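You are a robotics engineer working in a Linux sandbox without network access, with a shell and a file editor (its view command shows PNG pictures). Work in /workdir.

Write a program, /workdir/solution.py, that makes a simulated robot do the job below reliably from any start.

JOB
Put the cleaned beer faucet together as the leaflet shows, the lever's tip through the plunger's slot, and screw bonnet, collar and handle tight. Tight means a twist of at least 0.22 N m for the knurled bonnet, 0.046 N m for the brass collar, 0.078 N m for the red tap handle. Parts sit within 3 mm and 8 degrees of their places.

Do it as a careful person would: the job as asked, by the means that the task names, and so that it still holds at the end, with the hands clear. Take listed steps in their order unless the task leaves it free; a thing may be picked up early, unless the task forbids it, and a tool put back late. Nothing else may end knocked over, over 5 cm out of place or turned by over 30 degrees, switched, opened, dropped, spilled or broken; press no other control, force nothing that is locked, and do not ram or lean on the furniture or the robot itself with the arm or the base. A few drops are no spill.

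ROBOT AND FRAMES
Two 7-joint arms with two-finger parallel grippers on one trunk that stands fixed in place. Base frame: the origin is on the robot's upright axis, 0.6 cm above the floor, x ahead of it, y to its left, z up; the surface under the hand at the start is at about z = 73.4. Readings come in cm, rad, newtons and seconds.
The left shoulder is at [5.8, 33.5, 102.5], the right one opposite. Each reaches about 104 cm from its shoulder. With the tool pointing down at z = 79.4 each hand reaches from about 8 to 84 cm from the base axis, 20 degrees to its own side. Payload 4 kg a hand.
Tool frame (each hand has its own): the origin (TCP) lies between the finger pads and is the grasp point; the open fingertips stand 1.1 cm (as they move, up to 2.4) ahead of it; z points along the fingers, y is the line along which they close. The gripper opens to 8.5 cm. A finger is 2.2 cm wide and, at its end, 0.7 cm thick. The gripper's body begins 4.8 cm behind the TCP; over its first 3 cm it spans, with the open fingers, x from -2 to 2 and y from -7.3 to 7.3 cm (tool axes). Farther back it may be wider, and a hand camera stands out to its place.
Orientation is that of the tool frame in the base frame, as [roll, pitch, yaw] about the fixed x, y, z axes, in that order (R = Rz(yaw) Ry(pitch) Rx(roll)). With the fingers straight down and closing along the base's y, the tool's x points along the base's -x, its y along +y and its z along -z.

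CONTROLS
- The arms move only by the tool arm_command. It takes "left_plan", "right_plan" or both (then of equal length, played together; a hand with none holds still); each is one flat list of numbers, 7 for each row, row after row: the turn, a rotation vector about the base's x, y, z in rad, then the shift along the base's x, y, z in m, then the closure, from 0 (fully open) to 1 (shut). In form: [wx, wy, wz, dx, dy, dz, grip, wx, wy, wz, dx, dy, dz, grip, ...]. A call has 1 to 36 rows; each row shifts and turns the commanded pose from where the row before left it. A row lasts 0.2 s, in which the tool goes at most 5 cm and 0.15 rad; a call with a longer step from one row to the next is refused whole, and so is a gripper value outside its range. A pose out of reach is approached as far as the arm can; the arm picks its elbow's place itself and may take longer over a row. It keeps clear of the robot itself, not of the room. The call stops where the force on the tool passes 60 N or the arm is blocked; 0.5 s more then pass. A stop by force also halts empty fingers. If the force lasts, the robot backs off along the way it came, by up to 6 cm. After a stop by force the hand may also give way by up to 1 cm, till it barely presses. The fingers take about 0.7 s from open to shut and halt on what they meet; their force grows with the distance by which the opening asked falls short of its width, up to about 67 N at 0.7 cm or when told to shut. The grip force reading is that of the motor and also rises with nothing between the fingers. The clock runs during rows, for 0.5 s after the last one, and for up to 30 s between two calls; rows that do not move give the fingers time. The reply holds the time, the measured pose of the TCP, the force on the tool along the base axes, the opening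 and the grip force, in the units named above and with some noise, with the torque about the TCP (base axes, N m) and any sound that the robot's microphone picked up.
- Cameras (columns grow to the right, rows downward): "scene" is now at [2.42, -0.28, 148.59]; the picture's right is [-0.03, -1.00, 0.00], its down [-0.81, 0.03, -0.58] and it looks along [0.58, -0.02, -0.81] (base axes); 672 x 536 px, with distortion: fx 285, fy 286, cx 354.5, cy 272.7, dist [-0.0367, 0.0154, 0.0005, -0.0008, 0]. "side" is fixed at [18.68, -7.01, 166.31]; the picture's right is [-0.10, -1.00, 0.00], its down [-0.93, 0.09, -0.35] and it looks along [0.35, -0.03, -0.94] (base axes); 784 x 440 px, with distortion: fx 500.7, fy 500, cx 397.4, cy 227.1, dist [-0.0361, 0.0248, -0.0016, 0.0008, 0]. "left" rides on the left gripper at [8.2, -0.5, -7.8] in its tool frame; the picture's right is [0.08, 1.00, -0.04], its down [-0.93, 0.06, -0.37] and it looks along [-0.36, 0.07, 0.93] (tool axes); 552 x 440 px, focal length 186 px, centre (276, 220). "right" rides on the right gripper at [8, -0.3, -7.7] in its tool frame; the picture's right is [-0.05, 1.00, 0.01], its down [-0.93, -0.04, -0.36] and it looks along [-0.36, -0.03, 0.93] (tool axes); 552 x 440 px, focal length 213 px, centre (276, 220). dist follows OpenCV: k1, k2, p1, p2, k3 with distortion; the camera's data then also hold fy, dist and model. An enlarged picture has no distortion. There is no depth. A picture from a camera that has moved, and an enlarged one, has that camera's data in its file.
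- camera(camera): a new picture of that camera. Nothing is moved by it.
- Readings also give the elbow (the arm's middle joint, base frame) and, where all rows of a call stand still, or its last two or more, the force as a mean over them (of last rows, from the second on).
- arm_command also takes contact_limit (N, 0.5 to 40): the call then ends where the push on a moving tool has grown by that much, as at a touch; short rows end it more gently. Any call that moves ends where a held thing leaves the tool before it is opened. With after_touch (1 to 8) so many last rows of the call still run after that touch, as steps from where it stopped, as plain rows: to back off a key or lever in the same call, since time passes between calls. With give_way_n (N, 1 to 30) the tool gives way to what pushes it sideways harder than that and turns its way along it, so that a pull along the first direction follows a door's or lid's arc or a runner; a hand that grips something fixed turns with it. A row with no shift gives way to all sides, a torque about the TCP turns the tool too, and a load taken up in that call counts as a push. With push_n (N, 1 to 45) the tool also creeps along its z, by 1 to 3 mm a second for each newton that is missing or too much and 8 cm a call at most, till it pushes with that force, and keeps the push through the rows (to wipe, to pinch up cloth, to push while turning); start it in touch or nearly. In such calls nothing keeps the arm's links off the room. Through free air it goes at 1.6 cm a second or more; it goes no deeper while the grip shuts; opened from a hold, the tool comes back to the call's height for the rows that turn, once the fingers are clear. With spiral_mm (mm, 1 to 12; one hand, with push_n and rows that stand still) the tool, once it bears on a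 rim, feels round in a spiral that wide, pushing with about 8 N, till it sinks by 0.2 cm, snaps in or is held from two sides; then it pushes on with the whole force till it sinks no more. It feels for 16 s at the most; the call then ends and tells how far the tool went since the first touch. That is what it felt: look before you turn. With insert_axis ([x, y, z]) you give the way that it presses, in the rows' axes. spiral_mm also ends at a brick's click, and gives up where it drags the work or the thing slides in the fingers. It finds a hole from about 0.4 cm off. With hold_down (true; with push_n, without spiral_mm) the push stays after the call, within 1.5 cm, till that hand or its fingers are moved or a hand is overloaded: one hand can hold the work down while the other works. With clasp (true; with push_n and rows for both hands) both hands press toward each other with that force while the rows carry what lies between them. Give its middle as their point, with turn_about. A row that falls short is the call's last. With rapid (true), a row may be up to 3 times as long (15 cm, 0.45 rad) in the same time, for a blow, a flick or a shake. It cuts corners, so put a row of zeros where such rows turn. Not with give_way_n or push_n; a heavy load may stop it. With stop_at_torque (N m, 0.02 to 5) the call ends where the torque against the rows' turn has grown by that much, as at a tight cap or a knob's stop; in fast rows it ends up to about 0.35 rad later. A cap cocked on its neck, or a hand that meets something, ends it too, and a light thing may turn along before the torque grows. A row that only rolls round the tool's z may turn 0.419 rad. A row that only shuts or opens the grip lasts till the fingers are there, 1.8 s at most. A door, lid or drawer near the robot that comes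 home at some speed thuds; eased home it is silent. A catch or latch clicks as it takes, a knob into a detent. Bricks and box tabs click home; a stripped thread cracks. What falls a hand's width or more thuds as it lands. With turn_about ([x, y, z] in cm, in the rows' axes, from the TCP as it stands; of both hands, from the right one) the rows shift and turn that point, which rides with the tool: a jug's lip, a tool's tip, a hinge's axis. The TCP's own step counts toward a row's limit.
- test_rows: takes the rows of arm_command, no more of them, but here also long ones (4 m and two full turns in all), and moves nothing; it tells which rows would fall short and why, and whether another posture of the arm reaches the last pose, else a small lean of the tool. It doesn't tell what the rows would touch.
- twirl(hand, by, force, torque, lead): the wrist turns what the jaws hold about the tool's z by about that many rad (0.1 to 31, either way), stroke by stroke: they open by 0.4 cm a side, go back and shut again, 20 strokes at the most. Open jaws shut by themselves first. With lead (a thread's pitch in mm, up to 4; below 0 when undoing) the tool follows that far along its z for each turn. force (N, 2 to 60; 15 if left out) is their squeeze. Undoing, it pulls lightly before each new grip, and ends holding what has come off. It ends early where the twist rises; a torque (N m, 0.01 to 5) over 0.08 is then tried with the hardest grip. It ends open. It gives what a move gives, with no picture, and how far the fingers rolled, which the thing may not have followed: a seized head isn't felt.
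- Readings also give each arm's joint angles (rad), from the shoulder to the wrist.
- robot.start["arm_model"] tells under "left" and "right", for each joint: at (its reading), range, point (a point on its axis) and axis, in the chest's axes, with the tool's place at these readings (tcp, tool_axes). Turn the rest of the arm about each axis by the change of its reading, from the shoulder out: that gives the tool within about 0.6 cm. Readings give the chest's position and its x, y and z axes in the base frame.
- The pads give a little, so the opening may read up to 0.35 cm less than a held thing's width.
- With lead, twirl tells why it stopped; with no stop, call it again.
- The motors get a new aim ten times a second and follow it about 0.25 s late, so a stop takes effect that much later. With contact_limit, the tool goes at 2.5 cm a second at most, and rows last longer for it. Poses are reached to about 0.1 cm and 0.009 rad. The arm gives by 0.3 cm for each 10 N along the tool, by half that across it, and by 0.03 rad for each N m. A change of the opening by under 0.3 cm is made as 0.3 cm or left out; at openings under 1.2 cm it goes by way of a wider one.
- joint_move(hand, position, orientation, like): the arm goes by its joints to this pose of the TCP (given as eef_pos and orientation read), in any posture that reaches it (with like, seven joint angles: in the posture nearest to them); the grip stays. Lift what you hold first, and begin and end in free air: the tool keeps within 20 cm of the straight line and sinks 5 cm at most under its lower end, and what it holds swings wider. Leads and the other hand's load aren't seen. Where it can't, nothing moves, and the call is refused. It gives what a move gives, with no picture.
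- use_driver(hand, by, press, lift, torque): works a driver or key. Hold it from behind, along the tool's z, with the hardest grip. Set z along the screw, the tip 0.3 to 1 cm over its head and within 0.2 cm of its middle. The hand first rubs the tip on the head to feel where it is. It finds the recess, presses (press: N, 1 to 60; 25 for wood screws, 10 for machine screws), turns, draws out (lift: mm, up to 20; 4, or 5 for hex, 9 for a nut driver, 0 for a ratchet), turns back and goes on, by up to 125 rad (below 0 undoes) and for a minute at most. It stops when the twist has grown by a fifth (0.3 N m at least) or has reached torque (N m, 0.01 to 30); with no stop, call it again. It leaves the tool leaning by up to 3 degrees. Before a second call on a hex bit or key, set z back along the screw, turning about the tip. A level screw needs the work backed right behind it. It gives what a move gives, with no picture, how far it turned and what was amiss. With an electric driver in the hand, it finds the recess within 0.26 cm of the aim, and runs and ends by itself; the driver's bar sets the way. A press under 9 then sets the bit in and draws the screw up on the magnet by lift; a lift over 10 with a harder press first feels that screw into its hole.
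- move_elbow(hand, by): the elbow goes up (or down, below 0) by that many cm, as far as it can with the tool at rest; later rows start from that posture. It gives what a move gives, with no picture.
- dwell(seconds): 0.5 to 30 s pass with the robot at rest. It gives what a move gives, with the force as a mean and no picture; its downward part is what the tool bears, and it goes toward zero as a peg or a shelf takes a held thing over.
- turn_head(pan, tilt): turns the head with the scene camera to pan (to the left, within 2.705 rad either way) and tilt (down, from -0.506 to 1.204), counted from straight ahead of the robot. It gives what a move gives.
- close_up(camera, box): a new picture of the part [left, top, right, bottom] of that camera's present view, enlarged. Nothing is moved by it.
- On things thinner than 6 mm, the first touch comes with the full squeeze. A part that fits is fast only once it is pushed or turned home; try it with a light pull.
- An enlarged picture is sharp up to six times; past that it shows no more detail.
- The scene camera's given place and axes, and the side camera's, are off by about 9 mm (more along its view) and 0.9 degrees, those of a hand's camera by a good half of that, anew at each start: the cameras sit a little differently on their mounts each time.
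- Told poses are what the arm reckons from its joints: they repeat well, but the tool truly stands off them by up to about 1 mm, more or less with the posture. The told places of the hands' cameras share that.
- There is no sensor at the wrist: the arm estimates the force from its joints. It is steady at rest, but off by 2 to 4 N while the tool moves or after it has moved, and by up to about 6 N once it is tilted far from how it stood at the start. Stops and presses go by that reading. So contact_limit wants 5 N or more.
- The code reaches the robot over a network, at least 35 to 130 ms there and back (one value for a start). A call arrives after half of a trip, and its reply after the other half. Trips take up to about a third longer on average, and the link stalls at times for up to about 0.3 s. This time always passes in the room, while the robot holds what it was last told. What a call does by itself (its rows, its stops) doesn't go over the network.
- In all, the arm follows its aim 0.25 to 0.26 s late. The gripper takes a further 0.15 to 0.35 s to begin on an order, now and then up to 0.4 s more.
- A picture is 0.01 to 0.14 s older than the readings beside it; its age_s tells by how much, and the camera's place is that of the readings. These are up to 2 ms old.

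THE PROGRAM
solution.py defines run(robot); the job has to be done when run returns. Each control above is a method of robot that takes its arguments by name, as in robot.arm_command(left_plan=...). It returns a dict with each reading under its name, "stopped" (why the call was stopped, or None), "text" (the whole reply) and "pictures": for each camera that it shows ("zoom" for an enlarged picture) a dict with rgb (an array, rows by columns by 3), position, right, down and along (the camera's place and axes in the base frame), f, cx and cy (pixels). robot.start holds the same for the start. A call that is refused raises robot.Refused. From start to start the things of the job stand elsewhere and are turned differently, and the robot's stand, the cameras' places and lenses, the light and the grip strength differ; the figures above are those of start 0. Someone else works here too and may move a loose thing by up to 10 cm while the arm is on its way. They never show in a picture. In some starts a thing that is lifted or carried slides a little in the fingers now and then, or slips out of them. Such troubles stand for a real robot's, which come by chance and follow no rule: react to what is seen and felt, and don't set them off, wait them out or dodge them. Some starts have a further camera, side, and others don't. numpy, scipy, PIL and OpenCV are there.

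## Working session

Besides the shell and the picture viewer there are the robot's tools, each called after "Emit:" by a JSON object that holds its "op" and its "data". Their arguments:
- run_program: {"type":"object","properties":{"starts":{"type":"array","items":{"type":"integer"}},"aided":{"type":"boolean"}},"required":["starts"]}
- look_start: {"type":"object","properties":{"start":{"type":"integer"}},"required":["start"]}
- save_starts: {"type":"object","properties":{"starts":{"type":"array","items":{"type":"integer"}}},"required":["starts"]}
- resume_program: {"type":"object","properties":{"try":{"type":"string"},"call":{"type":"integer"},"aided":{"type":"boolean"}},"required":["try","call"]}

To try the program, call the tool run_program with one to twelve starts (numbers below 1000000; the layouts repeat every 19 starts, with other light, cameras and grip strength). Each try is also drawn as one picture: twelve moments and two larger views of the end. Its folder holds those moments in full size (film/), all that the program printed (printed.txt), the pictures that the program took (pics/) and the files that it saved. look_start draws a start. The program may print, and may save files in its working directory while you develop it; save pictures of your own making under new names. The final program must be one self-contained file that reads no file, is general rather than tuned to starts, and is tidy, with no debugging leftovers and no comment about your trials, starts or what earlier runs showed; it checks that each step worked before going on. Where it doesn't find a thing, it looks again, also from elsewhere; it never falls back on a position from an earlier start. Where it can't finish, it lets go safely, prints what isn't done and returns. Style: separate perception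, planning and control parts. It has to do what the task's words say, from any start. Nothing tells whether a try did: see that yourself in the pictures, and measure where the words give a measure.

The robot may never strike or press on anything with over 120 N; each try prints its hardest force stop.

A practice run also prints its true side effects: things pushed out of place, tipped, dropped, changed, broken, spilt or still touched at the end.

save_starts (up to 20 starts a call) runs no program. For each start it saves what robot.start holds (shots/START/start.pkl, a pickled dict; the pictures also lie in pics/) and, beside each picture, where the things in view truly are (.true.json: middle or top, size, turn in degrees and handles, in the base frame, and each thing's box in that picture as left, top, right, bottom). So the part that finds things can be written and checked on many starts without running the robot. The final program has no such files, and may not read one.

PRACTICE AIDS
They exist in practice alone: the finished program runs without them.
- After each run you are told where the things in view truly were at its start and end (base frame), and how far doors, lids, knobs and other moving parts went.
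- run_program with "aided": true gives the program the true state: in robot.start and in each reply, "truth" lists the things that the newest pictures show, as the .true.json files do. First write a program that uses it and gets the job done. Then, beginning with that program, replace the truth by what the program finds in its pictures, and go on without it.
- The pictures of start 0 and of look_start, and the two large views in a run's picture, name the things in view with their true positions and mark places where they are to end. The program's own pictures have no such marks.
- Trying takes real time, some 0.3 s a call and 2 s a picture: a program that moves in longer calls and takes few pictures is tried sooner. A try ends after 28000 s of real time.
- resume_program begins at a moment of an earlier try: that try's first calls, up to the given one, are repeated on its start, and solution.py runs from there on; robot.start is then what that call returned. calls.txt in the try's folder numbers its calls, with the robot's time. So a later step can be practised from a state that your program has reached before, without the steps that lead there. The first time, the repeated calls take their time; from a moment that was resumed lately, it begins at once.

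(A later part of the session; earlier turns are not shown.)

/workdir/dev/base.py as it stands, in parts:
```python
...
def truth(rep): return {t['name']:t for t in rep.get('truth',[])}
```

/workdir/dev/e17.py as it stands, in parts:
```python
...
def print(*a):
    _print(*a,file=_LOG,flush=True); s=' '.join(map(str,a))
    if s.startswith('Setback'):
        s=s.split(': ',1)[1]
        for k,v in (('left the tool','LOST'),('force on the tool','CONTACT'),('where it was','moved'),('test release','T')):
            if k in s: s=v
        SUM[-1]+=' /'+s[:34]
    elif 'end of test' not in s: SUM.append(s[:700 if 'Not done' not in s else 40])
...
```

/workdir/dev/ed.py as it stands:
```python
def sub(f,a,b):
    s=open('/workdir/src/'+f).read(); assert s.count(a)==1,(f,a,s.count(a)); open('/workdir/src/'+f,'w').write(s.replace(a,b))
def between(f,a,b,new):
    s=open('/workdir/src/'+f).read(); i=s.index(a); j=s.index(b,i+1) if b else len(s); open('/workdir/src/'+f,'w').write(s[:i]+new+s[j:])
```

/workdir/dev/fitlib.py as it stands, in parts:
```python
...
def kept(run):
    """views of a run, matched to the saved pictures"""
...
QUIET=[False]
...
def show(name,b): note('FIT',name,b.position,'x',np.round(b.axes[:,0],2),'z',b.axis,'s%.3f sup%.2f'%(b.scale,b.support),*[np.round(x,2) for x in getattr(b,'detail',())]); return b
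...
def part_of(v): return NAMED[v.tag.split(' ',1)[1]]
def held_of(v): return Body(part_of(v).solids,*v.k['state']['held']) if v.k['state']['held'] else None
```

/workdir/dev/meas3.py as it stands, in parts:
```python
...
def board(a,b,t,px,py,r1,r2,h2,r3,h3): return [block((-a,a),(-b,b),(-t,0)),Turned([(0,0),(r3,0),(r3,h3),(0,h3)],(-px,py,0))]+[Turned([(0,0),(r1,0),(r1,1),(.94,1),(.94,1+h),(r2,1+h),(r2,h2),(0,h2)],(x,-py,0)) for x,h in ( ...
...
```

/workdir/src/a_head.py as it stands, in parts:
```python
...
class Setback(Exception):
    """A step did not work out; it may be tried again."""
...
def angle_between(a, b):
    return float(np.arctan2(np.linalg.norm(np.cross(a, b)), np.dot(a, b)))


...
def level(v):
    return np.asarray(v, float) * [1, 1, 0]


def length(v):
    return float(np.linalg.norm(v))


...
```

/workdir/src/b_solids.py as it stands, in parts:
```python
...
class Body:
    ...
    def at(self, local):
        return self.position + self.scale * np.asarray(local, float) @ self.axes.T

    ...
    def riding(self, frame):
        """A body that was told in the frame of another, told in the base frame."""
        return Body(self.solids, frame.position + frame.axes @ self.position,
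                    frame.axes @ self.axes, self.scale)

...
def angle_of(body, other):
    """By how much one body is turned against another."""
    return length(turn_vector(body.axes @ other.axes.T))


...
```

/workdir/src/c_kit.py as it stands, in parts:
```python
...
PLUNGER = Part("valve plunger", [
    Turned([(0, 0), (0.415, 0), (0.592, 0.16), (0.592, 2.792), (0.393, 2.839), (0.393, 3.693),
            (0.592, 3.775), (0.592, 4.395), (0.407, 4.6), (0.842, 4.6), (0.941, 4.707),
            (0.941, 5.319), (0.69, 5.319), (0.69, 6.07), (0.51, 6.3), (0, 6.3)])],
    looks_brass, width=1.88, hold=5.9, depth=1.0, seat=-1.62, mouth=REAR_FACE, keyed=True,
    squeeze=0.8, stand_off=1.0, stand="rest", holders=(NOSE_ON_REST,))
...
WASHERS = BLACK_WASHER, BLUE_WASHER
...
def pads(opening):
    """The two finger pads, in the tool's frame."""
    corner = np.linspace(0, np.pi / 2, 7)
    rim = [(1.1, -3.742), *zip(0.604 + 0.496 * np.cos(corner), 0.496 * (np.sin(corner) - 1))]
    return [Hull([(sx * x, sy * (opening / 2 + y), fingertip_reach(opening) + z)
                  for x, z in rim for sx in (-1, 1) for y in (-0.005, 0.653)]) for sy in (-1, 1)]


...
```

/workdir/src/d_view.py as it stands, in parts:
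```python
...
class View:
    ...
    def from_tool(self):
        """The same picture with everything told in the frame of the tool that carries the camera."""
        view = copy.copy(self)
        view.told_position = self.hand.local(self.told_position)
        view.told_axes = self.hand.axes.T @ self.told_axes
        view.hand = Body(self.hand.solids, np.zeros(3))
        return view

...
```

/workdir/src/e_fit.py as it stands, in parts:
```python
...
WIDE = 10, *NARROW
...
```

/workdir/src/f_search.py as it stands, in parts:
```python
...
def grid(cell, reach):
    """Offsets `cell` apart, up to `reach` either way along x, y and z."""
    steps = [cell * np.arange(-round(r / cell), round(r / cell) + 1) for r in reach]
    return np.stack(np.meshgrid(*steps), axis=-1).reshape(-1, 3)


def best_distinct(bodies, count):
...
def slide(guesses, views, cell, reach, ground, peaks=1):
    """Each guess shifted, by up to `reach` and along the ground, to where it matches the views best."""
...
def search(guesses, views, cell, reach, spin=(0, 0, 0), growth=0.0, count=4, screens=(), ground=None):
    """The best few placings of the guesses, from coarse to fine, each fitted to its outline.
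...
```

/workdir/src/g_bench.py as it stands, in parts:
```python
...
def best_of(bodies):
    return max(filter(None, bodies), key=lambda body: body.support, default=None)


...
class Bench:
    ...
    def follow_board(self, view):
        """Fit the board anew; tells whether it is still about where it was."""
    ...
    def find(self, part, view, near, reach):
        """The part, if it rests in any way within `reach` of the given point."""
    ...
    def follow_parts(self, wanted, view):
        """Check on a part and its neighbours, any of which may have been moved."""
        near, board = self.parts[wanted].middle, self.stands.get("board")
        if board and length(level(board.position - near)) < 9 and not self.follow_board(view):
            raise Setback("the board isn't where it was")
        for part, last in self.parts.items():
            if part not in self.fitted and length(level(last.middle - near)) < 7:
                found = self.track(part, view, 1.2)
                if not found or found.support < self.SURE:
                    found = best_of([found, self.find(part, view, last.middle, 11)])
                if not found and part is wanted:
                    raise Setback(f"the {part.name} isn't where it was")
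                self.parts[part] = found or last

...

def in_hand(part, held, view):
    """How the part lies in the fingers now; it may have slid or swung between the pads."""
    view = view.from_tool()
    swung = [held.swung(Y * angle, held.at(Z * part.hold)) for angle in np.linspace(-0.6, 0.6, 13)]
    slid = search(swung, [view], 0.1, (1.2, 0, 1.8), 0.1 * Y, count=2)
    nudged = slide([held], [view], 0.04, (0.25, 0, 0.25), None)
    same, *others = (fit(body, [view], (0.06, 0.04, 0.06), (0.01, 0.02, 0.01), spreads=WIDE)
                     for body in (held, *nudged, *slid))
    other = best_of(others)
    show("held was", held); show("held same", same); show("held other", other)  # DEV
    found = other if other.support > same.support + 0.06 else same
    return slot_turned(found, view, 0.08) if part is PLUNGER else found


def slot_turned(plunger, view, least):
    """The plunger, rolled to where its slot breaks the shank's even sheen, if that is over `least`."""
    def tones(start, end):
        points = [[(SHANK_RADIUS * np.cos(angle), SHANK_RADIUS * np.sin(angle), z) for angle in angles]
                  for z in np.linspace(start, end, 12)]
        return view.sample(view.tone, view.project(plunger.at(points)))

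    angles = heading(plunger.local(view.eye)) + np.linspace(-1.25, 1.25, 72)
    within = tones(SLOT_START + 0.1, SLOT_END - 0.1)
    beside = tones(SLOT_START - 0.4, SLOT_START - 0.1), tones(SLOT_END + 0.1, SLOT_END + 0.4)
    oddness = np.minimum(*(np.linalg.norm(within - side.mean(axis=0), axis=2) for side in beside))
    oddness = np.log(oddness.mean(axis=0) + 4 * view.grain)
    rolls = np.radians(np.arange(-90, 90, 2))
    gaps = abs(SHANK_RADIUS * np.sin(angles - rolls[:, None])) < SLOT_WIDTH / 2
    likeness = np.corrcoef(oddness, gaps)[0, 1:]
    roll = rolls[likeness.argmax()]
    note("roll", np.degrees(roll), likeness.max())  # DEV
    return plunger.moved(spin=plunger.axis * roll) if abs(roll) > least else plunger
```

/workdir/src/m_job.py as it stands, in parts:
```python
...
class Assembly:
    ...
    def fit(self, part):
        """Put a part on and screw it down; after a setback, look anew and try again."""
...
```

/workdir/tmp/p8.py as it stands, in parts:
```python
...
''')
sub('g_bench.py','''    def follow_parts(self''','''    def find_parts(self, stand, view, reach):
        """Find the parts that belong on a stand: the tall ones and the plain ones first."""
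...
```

View /workdir/tmp/a.png

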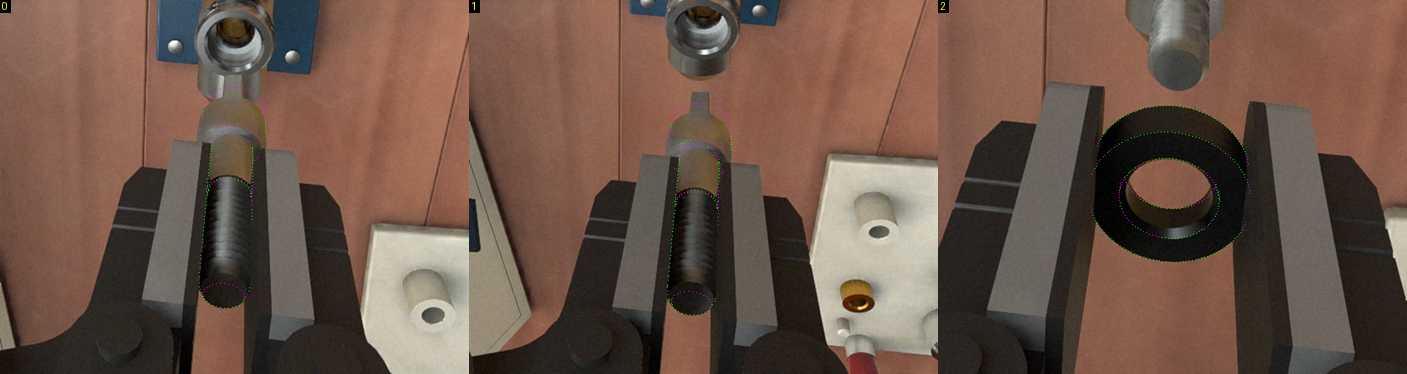

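```bash
cd /workdir && python3 - <<'E'
exec(open('/workdir/dev/ed.py').read())
between('g_bench.py','def in_hand','def slot_turned','''def in_hand(part, held, view):
    """How the part lies in the fingers now; it may have slid or swung between the pads."""
    def merit(body):
        """The support, less what it takes to believe in such a slide: down is likelier than across."""
        shift = (body.at(grip) - held.at(grip)) @ axes.T
        return body.support - 0.2 * length(shift[:2]) - 0.06 * abs(shift[2]) - 0.15 * angle_of(body, held) ** 0.5

    axes, view, grip = view.hand.axes, view.from_tool(), Z * part.hold
    swung = [held.swung(Y * angle, held.at(grip)) for angle in np.linspace(-1.4, 1.4, 29)]
    cocked = [held.swung(spin, held.at(grip)) for spin in grid(0.1, (0.2, 0.2, 0) if part in WASHERS else (0, 0, 0))]
    guesses = [held, *slide([held], [view], 0.04, (0.25, 0, 0.25), None),
               *best_distinct(slide(cocked, [view], 0.05, (0.25, 0, 1.5), None, peaks=2), 2),
               *search(swung, [view], 0.1, (1.2, 0, 1.8), 0.1 * Y, count=2)]
    found = [fit(body, [view], (0.06, 0.04, 0.06), (0.01, 0.02, 0.01), spreads=WIDE) for body in guesses]
    show("held was", held); show("held same", found[0]); show("held other", max(found, key=merit))  # DEV
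    found = max(found, key=merit)
    return slot_turned(found, view, 0.08) if part is PLUNGER else found


''')
sub('g_bench.py','''        if board and length(level(board.position - near)) < 9 and not self.follow_board(view):
            raise Setback("the board isn't where it was")
''','''        board_stays = not board or length(level(board.position - near)) > 9 or self.follow_board(view)
''')
sub('g_bench.py','''                if not found or found.support < self.SURE:
                    found = best_of([found, self.find(part, view, last.middle, 11)])
''','''                if board_stays and (not found or found.support < self.SURE):
                    found = best_of([found, self.find(part, view, last.middle, 11)])
''')
E
cat > dev/t16.py <<'E'
# in_hand regression: first in-hand view after each pick
exec(open('/workdir/dev/fitlib.py').read())
QUIET[0]=True; import collections,re,time; A=collections.defaultdict(list); t0=time.time()
for r in [d.split('/')[-1] for p in sys.argv[1:] for d in sorted(glob.glob(f'/workdir/runs/{p}*'))]:
    V=kept(r); fresh=False
    for l in open(f'/workdir/runs/{r}/log.txt'):
        if l.startswith('## pick'): fresh=True
        if l.startswith('    view'): n=int(l.split()[1])
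        if 'held same' in l and fresh:
            fresh=False; v=V[n]; part=part_of(v); h=held_of(v); f=in_hand(part,h,v); t=v.truth[part.name]
            e,e0=(length(x.riding(v.hand).at(Z*part.height/2)-t['centre']) for x in (f,h)); a=angle_between(f.axis,h.axis)
            A[part.name].append((f.support,e,e0,a))
            if f.support<.33 or e>.38 or a>.08: print(r,n,part.name[:10],np.round(A[part.name][-1],2),t['tilt'],end='; ')
print('%.0fs'%(time.time()-t0))
for k,v in A.items(): v=np.array(v); print(k,len(v),np.percentile(v[:,0],[0,10,50]).round(2),np.percentile(v[:,1],[50,90,100]).round(2),np.percentile(v[:,2],[50,90,100]).round(2))
E
export OMP_NUM_THREADS=1; python3 dev/t16.py 026 027 028 029 > tmp/o1.txt & python3 dev/t16.py 03; wait; cat tmp/o1.txt
```

```text
031_start116 40 black ball [0.65 0.43 0.4  0.  ] 0; 032_start116 28 ball lever [0.38 0.4  0.25 0.  ] 1; 032_start116 37 black ball [0.65 0.47 0.46 0.  ] 0; 032_start116 66 brass coll [0.74 0.43 0.35 0.01] 1; 032_start116 76 red tap ha [0.66 0.45 0.23 0.01] 1; 032_start119 40 blue frict [0.6  0.03 0.23 0.2 ] 11; 032_start120 36 valve plun [0.27 0.19 0.2  0.01] 169; 032_start120 42 ball lever [0.32 0.1  0.1  0.  ] 0; 032_start121 22 valve plun [0.   0.09 0.16 0.01] 1; 032_start122 22 valve plun [0.   0.23 2.52 1.03] 59; 032_start124 22 valve plun [0.   0.05 0.08 0.  ] 1; 72s
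valve plunger 19 [0.   0.   0.68] [0.11 0.2  0.26] [0.14 0.21 2.52]
ball lever 18 [0.32 0.39 0.54] [0.11 0.18 0.4 ] [0.11 0.18 0.25]
black ball washer 19 [0.5  0.53 0.65] [0.07 0.27 0.47] [0.1  0.41 0.53]
blue friction washer 19 [0.54 0.58 0.64] [0.11 0.17 0.35] [0.12 0.22 0.33]
knurled bonnet 18 [0.54 0.6  0.72] [0.09 0.16 0.17] [0.1  0.15 0.18]
brass collar 17 [0.63 0.67 0.74] [0.09 0.18 0.43] [0.1  0.27 0.48]
red tap handle 22 [0.49 0.55 0.68] [0.09 0.19 0.45] [0.14 0.33 1.34]
026_start101 22 valve plun [0.   0.2  0.21 0.01] 2; 026_start102 22 valve plun [0.   0.09 0.2  0.01] 0; 027_start107 46 valve plun [0.   0.1  0.08 0.  ] 8; 027_start109 48 valve plun [0.   0.15 0.17 0.01] 4; 028_start101 73 valve plun [0.   0.19 0.18 0.  ] 3; 028_start102 62 valve plun [0.   0.12 0.13 0.01] 177; 029_start0 94 valve plun [0.   0.11 0.25 0.01] 174; 029_start0 232 ball lever [0.31 0.32 0.32 0.  ] 3; 029_start105 69 valve plun [0.   0.17 0.22 0.01] 3; 029_start16 65 valve plun [0.   0.08 0.06 0.01] 173; 39s
valve plunger 15 [0. 0. 0.] [0.12 0.2  0.27] [0.18 0.26 0.33]
ball lever 18 [0.31 0.42 0.53] [0.15 0.3  0.37] [0.16 0.28 0.32]
black ball washer 7 [0.62 0.63 0.7 ] [0.1  0.18 0.2 ] [0.12 0.19 0.2 ]
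blue friction washer 7 [0.59 0.61 0.65] [0.12 0.19 0.2 ] [0.12 0.16 0.19]
knurled bonnet 6 [0.66 0.66 0.72] [0.12 0.15 0.19] [0.16 0.19 0.19]
brass collar 6 [0.66 0.67 0.76] [0.12 0.18 0.21] [0.15 0.18 0.2 ]
red tap handle 6 [0.59 0.62 0.66] [0.13 0.17 0.19] [0.13 0.21 0.24]
```

```bash
cd /workdir && ls && ls dev src && wc -l src/*.py && cat dev/mk.sh && cat dev/strip.py && cat dev/e14.py && cat dev/hooks.py
```

```text
__pycache__
dev
layouts.txt
log.txt
pics
runs
shots
solution.py
src
src_old
start0
tmp
dev:
around.sh
base.py
cal1.py
cal2.py
cal3.py
e1.py
e10.py
e11.py
e12.py
e13.py
e14.py
e15.py
e16.py
e17.py
e2.py
e3.py
e4.py
e5.py
e6.py
e7.py
e8.py
e9.py
ed.py
endtruth.py
f1.py
f2.py
finds.sh
fitlib.py
hooks.py
lg.sh
lost.sh
m.py
meas0.py
meas1.py
meas2.py
meas3.py
meas4.py
mk.sh
moved.py
sb.sh
strip.py
t1.py
t10.py
t11.py
t12.py
t13.py
t14.py
t15.py
t16.py
t2.py
t3.py
t4.py
t5.py
t6.py
t7.py
t8.py
t9.py
timeline.py
util.py
v.py
w.py
x0.py

src:
a_head.py
b_solids.py
c_kit.py
d_view.py
e_fit.py
f_search.py
g_bench.py
h_plan.py
k_arm.py
m_job.py
   69 src/a_head.py
  215 src/b_solids.py
  159 src/c_kit.py
  133 src/d_view.py
   96 src/e_fit.py
   86 src/f_search.py
  343 src/g_bench.py
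  349 src/h_plan.py
  222 src/k_arm.py
  416 src/m_job.py
 2088 total
#!/bin/bash
cd /workdir; cat src/[a-z]_*.py dev/hooks.py "$@" > solution.py; python3 -m py_compile solution.py; date
import glob,re
s=''.join(open(f).read() for f in sorted(glob.glob('/workdir/src/[a-z]_*.py')))
s=''.join(l for l in s.splitlines(True) if not l.rstrip().endswith('# DEV'))
s=re.sub(r'\n        view = View\(picture, self.mount\)\n        return view\n','\n        return View(picture, self.mount)\n',s)
open('/workdir/solution.py','w').write(s.rstrip()+'\n')
_run=run
def run(robot):
    try: truth_in(robot.start); _run(robot)
    except Exception: print(traceback.format_exc()[-700:])
    finally: dump()

import pickle, time, traceback
np.set_printoptions(precision=3, suppress=True, linewidth=260)
_LOG=open('log.txt','w'); _print=print
def print(*a): _print(*a,file=_LOG,flush=True); _print(*a)
def note(*a): _print('   ',*a,file=_LOG,flush=True)
KEPT=[]; TAG=['']; TRUTH={}; NCALL=[0]
SKIP=('t:','left_','right_','chest','head pan','left joints','right joints')
def truth_in(r):
    for t in r.get('truth',[]) or []: TRUTH[t['name']]=t
def trace(arm, r, a):
    truth_in(r)
    extra=' | '.join(l for l in r['text'].split('\n') if not l.startswith(SKIP))
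    opts={k:(np.round(v,3).tolist() if not isinstance(v,(str,bool)) else v) for k,v in a.items() if not k.endswith('_plan') and k!='hand'}
    plan=a.get(arm.side+'_plan'); d=''
    if plan: P=np.reshape(plan,(-1,7)); d='n%d d%s'%(len(P),np.round(P[:,3:6].sum(0)*100,2))
    s=arm._split(arm.pose,np.pi-arm.joints[6])
    _print(f"  [{r['t']:.1f}] {arm.side[0]} {d} {opts or ''} p{np.round(arm.position,2)} lean{np.round(s[:2],3)} yaw{s[3]:.3f} f{np.round(arm.force,1)} w{arm.width} g{r[arm.side+'_gripper_force']} {'J'+str(np.round(arm.joints,1)) if not plan or len(P)>9 else ''} {extra}",file=_LOG,flush=True)
def keep(arm, view, picture):
    d={k:v for k,v in picture.items() if k!='rgb'}
    KEPT.append(dict(pic=d,tag=TAG[0],side=arm.side if arm else 'scene',p=arm.position if arm else None,R=arm.axes if arm else None,w=arm.width if arm else None,hand=(view.hand.position,view.hand.axes) if arm else None,e=view.mount.error.copy(),truth=dict(TRUTH),state=snapshot()))
    view.number=len(KEPT)-1; note('view',view.number,arm.side if arm else 'head')
JOB=[None]
def pack(b): return (b.position.tolist(),b.axes.tolist(),float(b.scale))
def snapshot():
    j=JOB[0]
    if not j or not j.bench: return None
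    b=j.bench
    return dict(faucet=pack(b.faucet),table=float(b.table),stands={k:pack(v) for k,v in b.stands.items()},loose={k.name:pack(v) for k,v in b.parts.items()},fitted=[k.name for k in b.fitted],mounts=[a.mount.error.tolist() for a in j.arms]+[j.head.mount.error.tolist()],held=pack(j.held) if getattr(j,'held',None) else None)
def dump(): pickle.dump(KEPT,open('kept.pkl','wb')); note('cpu',time.process_time())
def tag(t): TAG[0]=t; _print('##',t,'cpu %.0f'%time.process_time(),file=_LOG,flush=True)
def show(name,b):
    t=TRUTH.get(name); P={p.name:p for p in PARTS}.get(name)
    err=' ERR%s'%np.round(b.at(Z*P.height/2)-t['centre'],2) if t and P else ''
    note('FIT',name,b.position,'x',np.round(b.axes[:,0],2),'z',b.axis,'s%.3f sup%.2f'%(b.scale,b.support),*[np.round(x,2) for x in getattr(b,'detail',())],err); return b
def true(name):
    t=TRUTH.get(name); note('TRUE',name,t and (t['centre'],t['yaw'],t['tilt'],t['foot_top_z'])); return t

_look=Arm.look
def look(self,point,span):
    cu=self.robot.close_up
    class R:
        def close_up(_,**k): r=cu(**k); truth_in(r); return r
    robot,self.robot=self.robot,R()
    try: return _look(self,point,span)
    finally: self.robot=robot
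Arm.look=look
```

```bash
cd /workdir && cat src/a_head.py src/b_solids.py src/c_kit.py
```

```text
"""Assemble the beer faucet: plunger, lever, two washers, bonnet, collar, handle.

Lengths are in cm and angles in rad, in the robot's base frame unless said otherwise.
"""
import copy
import re
from dataclasses import dataclass, replace
from functools import cached_property, lru_cache

import cv2
import numpy as np
from scipy import ndimage
from scipy.spatial import ConvexHull, KDTree
from scipy.spatial.transform import Rotation

X, Y, Z = np.eye(3)
DOWN = np.diag([-1.0, 1.0, -1.0])


class Setback(Exception):
    """A step did not work out; it may be tried again."""


def unit(v):
    v = np.asarray(v, float)
    return v / np.maximum(np.linalg.norm(v, axis=-1, keepdims=True), 1e-12)


def turn(vector):
    return Rotation.from_rotvec(vector).as_matrix()


def turn_vector(matrix):
    return Rotation.from_matrix(matrix).as_rotvec()


def turn_between(a, b):
    """The least turn that takes direction a into direction b."""
    return turn(unit(np.cross(a, b)) * angle_between(a, b))


def angle_between(a, b):
    return float(np.arctan2(np.linalg.norm(np.cross(a, b)), np.dot(a, b)))


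def heading(v):
    return float(np.arctan2(v[1], v[0]))


def wrapped(angle, period=2 * np.pi):
    return (angle + period / 2) % period - period / 2


def level(v):
    return np.asarray(v, float) * [1, 1, 0]


def length(v):
    return float(np.linalg.norm(v))


def pointing_down(yaw):
    return turn(Z * yaw) @ DOWN


def yaws(count):
    return [turn(Z * yaw) for yaw in np.arange(count) * 2 * np.pi / count]


# ======================================================================================
# Shapes
# ======================================================================================

CREASE = np.cos(np.radians(19))


class Turned:
    """A solid of revolution about z; the profile (r, z) runs anticlockwise round its section."""

    CELL = 0.01

    def __init__(self, profile, origin=(0, 0, 0), axes=np.eye(3), drawn=True):
        self.profile = np.array(profile, float)
        self.origin, self.axes, self.drawn = np.array(origin, float), np.array(axes), drawn
        self.sides = np.roll(self.profile, -1, axis=0) - self.profile
        self.normals = unit(self.sides[:, ::-1] * [1, -1])
        self.bottom, top = self.profile[:, 1].min(), self.profile[:, 1].max()
        self.middle = Z * (self.bottom + top) / 2
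        self.radius = np.hypot(self.profile[:, 0].max(), (top - self.bottom) / 2)
        cells = np.round((self.profile - [0, self.bottom]) / self.CELL).astype(np.int32) + [0, 2]
        section = np.zeros(cells.max(axis=0)[::-1] + 3, np.uint8)
        cv2.fillPoly(section, [cells.astype(np.int32)], 1)
        self.section = cv2.erode(section, np.ones((3, 3), np.uint8), iterations=2) > 0

    @cached_property
    def skin(self):
        """Points all over the surface."""
        rings = [corner + share * side for corner, side in zip(self.profile, self.sides)
                 for share in np.linspace(0, 1, int(length(side) / 0.3) + 2, False)]
        return np.array([(r * np.cos(angle), r * np.sin(angle), z) for r, z in rings
                         for angle in np.linspace(0, 2 * np.pi, int(20 * r) + 1, False)])

    def contains(self, points):
        column = np.hypot(points[..., 0], points[..., 1]) / self.CELL + 0.5
        row = (points[..., 2] - self.bottom) / self.CELL + 2.5
        rows, columns = self.section.shape
        return self.section[np.clip(row, 0, rows - 1).astype(int),
                            np.minimum(column, columns - 1).astype(int)]

    def edges(self, eye, spacing):
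        """Points and tangents of the creases and contours that face the eye."""
        points, tangents = [np.zeros((0, 3))], [np.zeros((0, 3))]
        away, bearing = max(np.hypot(eye[0], eye[1]), 1e-6), heading(eye)
        for i, (r, z) in enumerate(self.profile):
            before, after, side = self.normals[i - 1], self.normals[i], self.sides[i]
            if r > 0:
                around = np.linspace(0, 2 * np.pi, int(2 * np.pi * r / spacing) + 6, False)
                sight = np.c_[away * np.cos(around - bearing) - r, np.full_like(around, eye[2] - z)]
                first, second = sight @ before > 0, sight @ after > 0
                around = around[first | second if before @ after < CREASE else first ^ second]
                cos, sin = np.cos(around), np.sin(around)
                points.append(np.c_[r * cos, r * sin, np.full_like(cos, z)])
                tangents.append(np.c_[-sin, cos, np.zeros_like(cos)])
            if abs(after[0]) > 0.05 and 2 * r + side[0] > 0:
                cosine = (r + after[1] * (z - eye[2]) / after[0]) / away
                count = int(length(side) / spacing + 0.5)
                if abs(cosine) < 1 and count:
                    share = (np.arange(count)[:, None] + 0.5) / count
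                    for angle in bearing + np.arccos(cosine) * np.array([-1, 1]):
                        out = np.array([np.cos(angle), np.sin(angle), 0])
                        run = out * side[0] + Z * side[1]
                        points.append(out * r + Z * z + share * run)
                        tangents.append(np.tile(unit(run), (count, 1)))
        return np.vstack(points), np.vstack(tangents)


class Hull:
    """The convex solid spanned by some corners."""

    def __init__(self, corners, drawn=True):
        self.corners, self.drawn = np.array(corners, float), drawn
        self.origin, self.axes = np.zeros(3), np.eye(3)
        self.middle = (self.corners.min(axis=0) + self.corners.max(axis=0)) / 2
        self.radius = np.linalg.norm(self.corners - self.middle, axis=1).max()
        hull = ConvexHull(self.corners)
        self.planes = np.unique(hull.equations.round(5), axis=0)
        self.faces, self.ridges = self.corners[hull.simplices], {}
        for face, (corners, others) in enumerate(zip(hull.simplices, hull.neighbors)):
            for k, other in enumerate(others):
                first, second = hull.equations[face, :3], hull.equations[other, :3]
                if first @ second < 0.9999:
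                    self.ridges[tuple(sorted(np.delete(corners, k)))] = first, second

    @cached_property
    def skin(self):
        """Points all over the surface."""
        count = int(np.clip(4 * self.radius, 3, 16))
        shares = np.array([(i, j, count - i - j) for i in range(count + 1) for j in range(count + 1 - i)])
        return np.unique((shares / count @ self.faces).reshape(-1, 3).round(4), axis=0)

    def gaps(self, points):
        """How far, at least, each point lies outside."""
        return (points @ self.planes[:, :3].T + self.planes[:, 3]).max(axis=-1)

    def contains(self, points):
        return self.gaps(points) < -0.012

    def edges(self, eye, spacing):
        """Points and tangents of the creases and contours that face the eye."""
        points, tangents = [np.zeros((0, 3))], [np.zeros((0, 3))]
        for ends in sorted(self.ridges):
            (start, end), (first, second) = self.corners[list(ends)], self.ridges[ends]
            facing = int(first @ (eye - start) > 0) + int(second @ (eye - start) > 0)
            if facing == 1 or (facing == 2 and first @ second < CREASE):
                count = max(1, int(length(end - start) / spacing))
                points.append(start + (np.arange(count)[:, None] + 0.5) / count * (end - start))
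                tangents.append(np.tile(unit(end - start), (count, 1)))
        return np.vstack(points), np.vstack(tangents)


def block(xs, ys, zs, drawn=True):
    return Hull([(x, y, z) for x in xs for y in ys for z in zs], drawn)


class Body:
    """A thing made of solids, with its place, its axes and its size relative to the drawing."""

    def __init__(self, solids, position, axes=np.eye(3), scale=1.0):
        self.solids, self.scale = solids, scale
        self.position, self.axes = np.array(position, float), np.array(axes, float)
        self.support = 0.0

    @property
    def axis(self):
        return self.axes[:, 2]

    @property
    def extent(self):
        return max(solid.radius for solid in self.solids)

    @property
    def middle(self):
        return self.at(self.solids[0].middle)

    @property
    def skins(self):
        return [self.at(solid.origin + solid.skin @ solid.axes.T) for solid in self.solids]

    @property
    def skin(self):
        return np.vstack(self.skins)

    def at(self, local):
        return self.position + self.scale * np.asarray(local, float) @ self.axes.T

    def local(self, points):
        return (points - self.position) @ self.axes / self.scale

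    def moved(self, shift=(0, 0, 0), spin=(0, 0, 0), growth=0.0):
        return Body(self.solids, self.position + shift, turn(spin) @ self.axes,
                    self.scale * (1 + growth))

    def swung(self, spin, pivot):
        return self.moved((turn(spin) - np.eye(3)) @ (self.position - pivot), spin)

    def seen_from(self, frame):
        """The same body, told in the frame of another."""
        return Body(self.solids, (self.position - frame.position) @ frame.axes,
                    frame.axes.T @ self.axes, self.scale)

    def riding(self, frame):
        """A body that was told in the frame of another, told in the base frame."""
        return Body(self.solids, frame.position + frame.axes @ self.position,
                    frame.axes @ self.axes, self.scale)

    def contains(self, points):
        points = self.local(points)
        return np.any([solid.contains((points - solid.origin) @ solid.axes) for solid in self.solids], axis=0)

    def hides(self, points, eye):
        """Which of the points the body hides from the eye."""
        hidden = np.zeros(len(points), bool)
        points, eye = self.local(points), self.local(eye)
        for solid in self.solids:
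            starts = (points - solid.origin) @ solid.axes
            rays = unit(eye - points) @ solid.axes
            nearest = ((solid.middle - starts) * rays).sum(axis=1)
            chord = solid.radius ** 2 - ((solid.middle - starts) ** 2).sum(axis=1) + nearest ** 2
            chord = np.sqrt(np.maximum(chord, 0))
            near, far = np.maximum(nearest - chord, 0.02), nearest + chord
            open_ = np.flatnonzero((far > near) & ~hidden)
            steps = near[open_, None] + (far - near)[open_, None] * np.linspace(0, 1, 36) ** 1.6
            probes = starts[open_, None] + steps[..., None] * rays[open_, None]
            hidden[open_] = solid.contains(probes).any(axis=1)
        return hidden

    def outline(self, eye, spacing, screens=()):
        """The edges seen from the eye, as points and tangents in the body's own frame."""
        points, tangents = [], []
        for solid in self.solids:
            if solid.drawn:
                p, t = solid.edges((self.local(eye) - solid.origin) @ solid.axes, spacing)
                points.append(solid.origin + p @ solid.axes.T)
                tangents.append(t @ solid.axes.T)
        points, tangents = np.vstack(points), np.vstack(tangents)
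        for body in (self, *screens):
            seen = ~body.hides(self.at(points), eye)
            points, tangents = points[seen], tangents[seen]
        return points, tangents


def pose(position, axes):
    return Body([], position, axes)


def angle_of(body, other):
    """By how much one body is turned against another."""
    return length(turn_vector(body.axes @ other.axes.T))


def much_the_same(body, other):
    return abs(body.skin - other.skin).max() < 0.7 and angle_of(body, other) < 0.2


# The kit as drawn; each kit is some percent larger or smaller, which is measured.
# A part has its origin at the foot, the end that goes on first, and z along its axis.
# The faucet has its origin where bore and neck cross, and x along the bore to the rear.

ALONG_X, UPSIDE_DOWN = turn(Y * np.pi / 2), turn(Y * np.pi)
FAUCET_HEIGHT, PLATE_TOP, NECK_TOP, REAR_FACE = 7.79, -7.15, 2.21, 3.09
BALL_MIDDLE, STEM_TOP = 1.84, 5.87
BOARD_TOP, SOCKET_FLOOR, PEG_SHOULDER = 0.8, 1.0, 1.8
SOCKET, HANDLE_PEG = (5.43, 2.78, BOARD_TOP), (-5.43, 2.78, BOARD_TOP)
WASHER_PEGS = (5.43, -2.78, BOARD_TOP), (0, -2.78, BOARD_TOP)
NOSE_ON_REST = (-2.19, 0, 2.46)
SHANK_RADIUS, SLOT_WIDTH, SLOT_START, SLOT_END = 0.592, 0.58, 1.13, 2.05


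def ring(inner, outer, height):
    return [Turned([(inner, 0), (outer, 0), (outer, height), (inner, height)])]


def stud(radius, height, origin):
    return Turned([(0, 0), (radius, 0), (radius, height), (0, height)], origin)


def looks_black(red, green, blue):
    return (np.maximum(red, blue) < 1.45 * np.minimum(red, blue)) & (green < 0.8)


def looks_blue(red, green, blue):
    return blue > 1.3 * red


def looks_red(red, green, blue):
    return red > 1.7 * green


def looks_brass(red, green, blue):
    return (green > 1.2 * blue) & (red < 1.7 * green)


def looks_steel(red, green, blue):
    return np.maximum(red, blue) < 1.8 * np.minimum(red, blue)


@dataclass(frozen=True, eq=False)
class Part:
    name: str
    solids: list
    looks: callable         # tells which colours can be this part's
    width: float            # between the pads
    hold: float             # from the foot to the point that the pads close on
    depth: float            # how far the fingertips reach past that point
    seat: float             # where, on its way into the faucet, the foot comes to rest
    mouth: float = STEM_TOP  # where the foot first meets the faucet
    leeway: float = 0.25    # how far short of its seat it may stay
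    tight: float = None     # where the foot is once screwed down
    torque: float = 0.0     # N m, well above what counts as tight
    keyed: bool = False     # fits only two ways round its axis
    squeeze: float = 0.5    # how far the jaws are told to close past its width
    stand_off: float = 2.2  # how far before the faucet it waits while the hand looks
    stand: str = "board"    # where it is left to dry
    holders: tuple = ()     # the places for its foot on that stand

    @property
    def height(self):
        return self.solids[0].profile[:, 1].max()

    @property
    def axes(self):
        """How it is turned against the faucet, and against its holder."""
        return ALONG_X if self is PLUNGER else np.eye(3)


PLUNGER = Part("valve plunger", [
    Turned([(0, 0), (0.415, 0), (0.592, 0.16), (0.592, 2.792), (0.393, 2.839), (0.393, 3.693),
            (0.592, 3.775), (0.592, 4.395), (0.407, 4.6), (0.842, 4.6), (0.941, 4.707),
            (0.941, 5.319), (0.69, 5.319), (0.69, 6.07), (0.51, 6.3), (0, 6.3)])],
    looks_brass, width=1.88, hold=5.9, depth=1.0, seat=-1.62, mouth=REAR_FACE, keyed=True,
    squeeze=0.8, stand_off=1.0, stand="rest", holders=(NOSE_ON_REST,))
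LEVER = Part("ball lever", [
    Turned([(0, 1.73), (0.626, 1.73), (0.684, 1.86), (0.704, 1.94), (0.704, 2.75), (0.684, 2.83),
            (0.626, 2.94), (0.442, 2.94), (0.442, 4.2), (0.412, 4.21), (0.439, 4.35), (0.439, 6.12),
            (0.41, 6.26), (0.349, 6.38), (0, 6.38)]),
    block((-0.37, 0.37), (-0.2, 0.2), (0, 1.8), drawn=False)],
    looks_steel, width=0.88, hold=5.2, depth=1.4, seat=-0.51, mouth=NECK_TOP, keyed=True,
    holders=((*SOCKET[:2], SOCKET_FLOOR),))
ON_PEGS = tuple((x, y, PEG_SHOULDER) for x, y, _ in WASHER_PEGS)
BLACK_WASHER = Part("black ball washer", ring(0.58, 0.941, 0.5), looks_black,
                    width=1.88, hold=0.25, depth=0.7, seat=2.39, leeway=0.4, holders=ON_PEGS)
BLUE_WASHER = Part("blue friction washer", ring(0.58, 0.941, 0.3), looks_blue,
                   width=1.88, hold=0.15, depth=0.65, seat=2.89, leeway=0.4, holders=ON_PEGS)
BONNET = Part("knurled bonnet", [
    Turned([(1.15, 0), (1.487, 0), (1.487, 1.91), (1.196, 2.245), (0.605, 2.245), (0.555, 2.175),
            (0.555, 1.9), (1.15, 1.9)])],
    looks_steel, width=2.96, hold=1.25, depth=0.9, seat=1.7, leeway=0.35, tight=1.35, torque=0.45)
COLLAR = Part("brass collar", [
    Turned([(0.552, 0), (0.944, 0), (0.944, 1), (0.552, 1), (0.485, 0.92), (0.485, 0.08)])],
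    looks_brass, width=1.88, hold=0.6, depth=0.42, seat=4.52, leeway=0.35, tight=3.87, torque=0.18)
HANDLE = Part("red tap handle", [
    Turned([(0, 0), (0.882, 0), (0.882, 1.218), (0.823, 1.218), (1.237, 6.9), (1.217, 7.3),
            (1.12, 7.57), (0.96, 7.785), (0.74, 7.94), (0.45, 8.03), (0, 8.05)])],
    looks_red, width=2.46, hold=6.9, depth=1.9, seat=5.5, leeway=0.27, tight=4.87, torque=0.21)
PARTS = PLUNGER, LEVER, BLACK_WASHER, BLUE_WASHER, BONNET, COLLAR, HANDLE
WASHERS = BLACK_WASHER, BLUE_WASHER

FAUCET = [
    block((-5.42, 5.42), (-3.41, 3.41), (-FAUCET_HEIGHT, PLATE_TOP)),
    block((1.01, 1.97), (-0.91, 0.91), (PLATE_TOP, -1)),
    *(stud(0.31, 0.22, (x, y, PLATE_TOP)) for x in (-4.55, 4.55) for y in (-2.565, 2.565)),
    Turned([(0, -2.965), (0.7, -2.965), (1.103, -2.47), (1.103, 1.113), (1.342, 1.113),
            (1.342, 1.911), (1.103, 1.911), (1.103, 1.99), (1.303, 2.1), (1.303, REAR_FACE),
            (0.8, REAR_FACE), (0.66, 2.94), (0.66, -2), (0, -2)], axes=ALONG_X),
    Turned([(0.735, 0.9), (1.05, 0.9), (1.05, 2.15), (1.02, NECK_TOP), (0.827, NECK_TOP),
            (0.735, 2.11)]),
    Turned([(0, 0), (0.6, 0), (0.82, 3.4), (0, 3.4)], (-3.55, 0, -3.9), turn(0.36 * Y), drawn=False)]
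STEM = [Turned(LEVER.solids[0].profile, Z * (LEVER.seat - BALL_MIDDLE))]
BOARD = [block((-8.39, 8.39), (-5.44, 5.44), (0, BOARD_TOP)),
         Turned([(0.7, 0), (0.985, 0), (0.985, 2.0), (0.7, 2.0)], SOCKET),
         stud(0.37, 1.0, HANDLE_PEG),
         *(Turned([(0, 0), (0.65, 0), (0.65, 1), (0.37, 1), (0.37, 1.7), (0, 1.7)], peg)
           for peg in WASHER_PEGS)]
LOADED_BOARD = BOARD + [stud(0.941, 0.4, (x, y, PEG_SHOULDER)) for x, y, _ in WASHER_PEGS]
REST = [block((-3.18, 3.18), (-2.17, 2.17), (0, 0.62)),
        *(block((x - 0.25, x + 0.25), (-1.08, 1.08), (0.62, 2.33)) for x in (-1.59, 1.83))]
LOADED_REST = REST + [Turned(PLUNGER.solids[0].profile, NOSE_ON_REST, ALONG_X)]
LEAFLET = [Hull([(x, y + back, z) for x in (-21.3, 21.3) for y, z in ((0, 0), (13.6, 26.8))
                 for back in (0, 0.3)])]


def fingertip_reach(opening):
    """How far the fingertips stand ahead of the TCP; the fingers swing on links."""
    return 2.4 - 5.715 + np.sqrt(5.715 ** 2 - ((opening - 1.182) / 2) ** 2)


@lru_cache(maxsize=64)
def pads(opening):
    """The two finger pads, in the tool's frame."""
    corner = np.linspace(0, np.pi / 2, 7)
    rim = [(1.1, -3.742), *zip(0.604 + 0.496 * np.cos(corner), 0.496 * (np.sin(corner) - 1))]
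    return [Hull([(sx * x, sy * (opening / 2 + y), fingertip_reach(opening) + z)
                  for x, z in rim for sx in (-1, 1) for y in (-0.005, 0.653)]) for sy in (-1, 1)]


@lru_cache(maxsize=64)
def gripper(opening):
    """The hand as coarse solids in the tool's frame; the first four are the fingers."""
    inner, tip = opening / 2, fingertip_reach(opening)
    sections = ((1.1, [(inner, tip), (inner + 0.66, tip), (inner, tip - 3.8), (inner + 0.66, tip - 3.8)]),
                (0.8, [(inner + 0.5, tip - 0.55), (inner + 1.0, tip - 0.55), (inner + 1.4, tip - 1.3),
                       (inner + 0.5, tip - 4), (inner + 1.45, tip - 4)]),
                (1.4, [(inner + 0.2, tip - 3.8), (inner + 1.5, tip - 3.3), (inner + 3.1, tip - 4.6),
                       (6.2 + 0.13 * opening, -6.2), (6.2 + 0.13 * opening, -9), (1, -9)]),
                (2.0, [(inner + 0.2, tip - 3.9), (inner + 1.4, tip - 3.9), (0.7, -8), (2.2, -8)]))
    links = [Hull([(x, side * y, z) for y, z in section for x in (-half, half)])
             for half, section in sections for side in (-1, 1)]
    return links + [block((-3.1, 3.1), (-4.3, 4.3), (-14, -6.3)), block((-4.6, 4.6), (-4.6, 4.6), (-36, -14))]


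HAND_CAMERA = block((3, 9.6), (-1.8, 1.8), (-11, -6.8))
```

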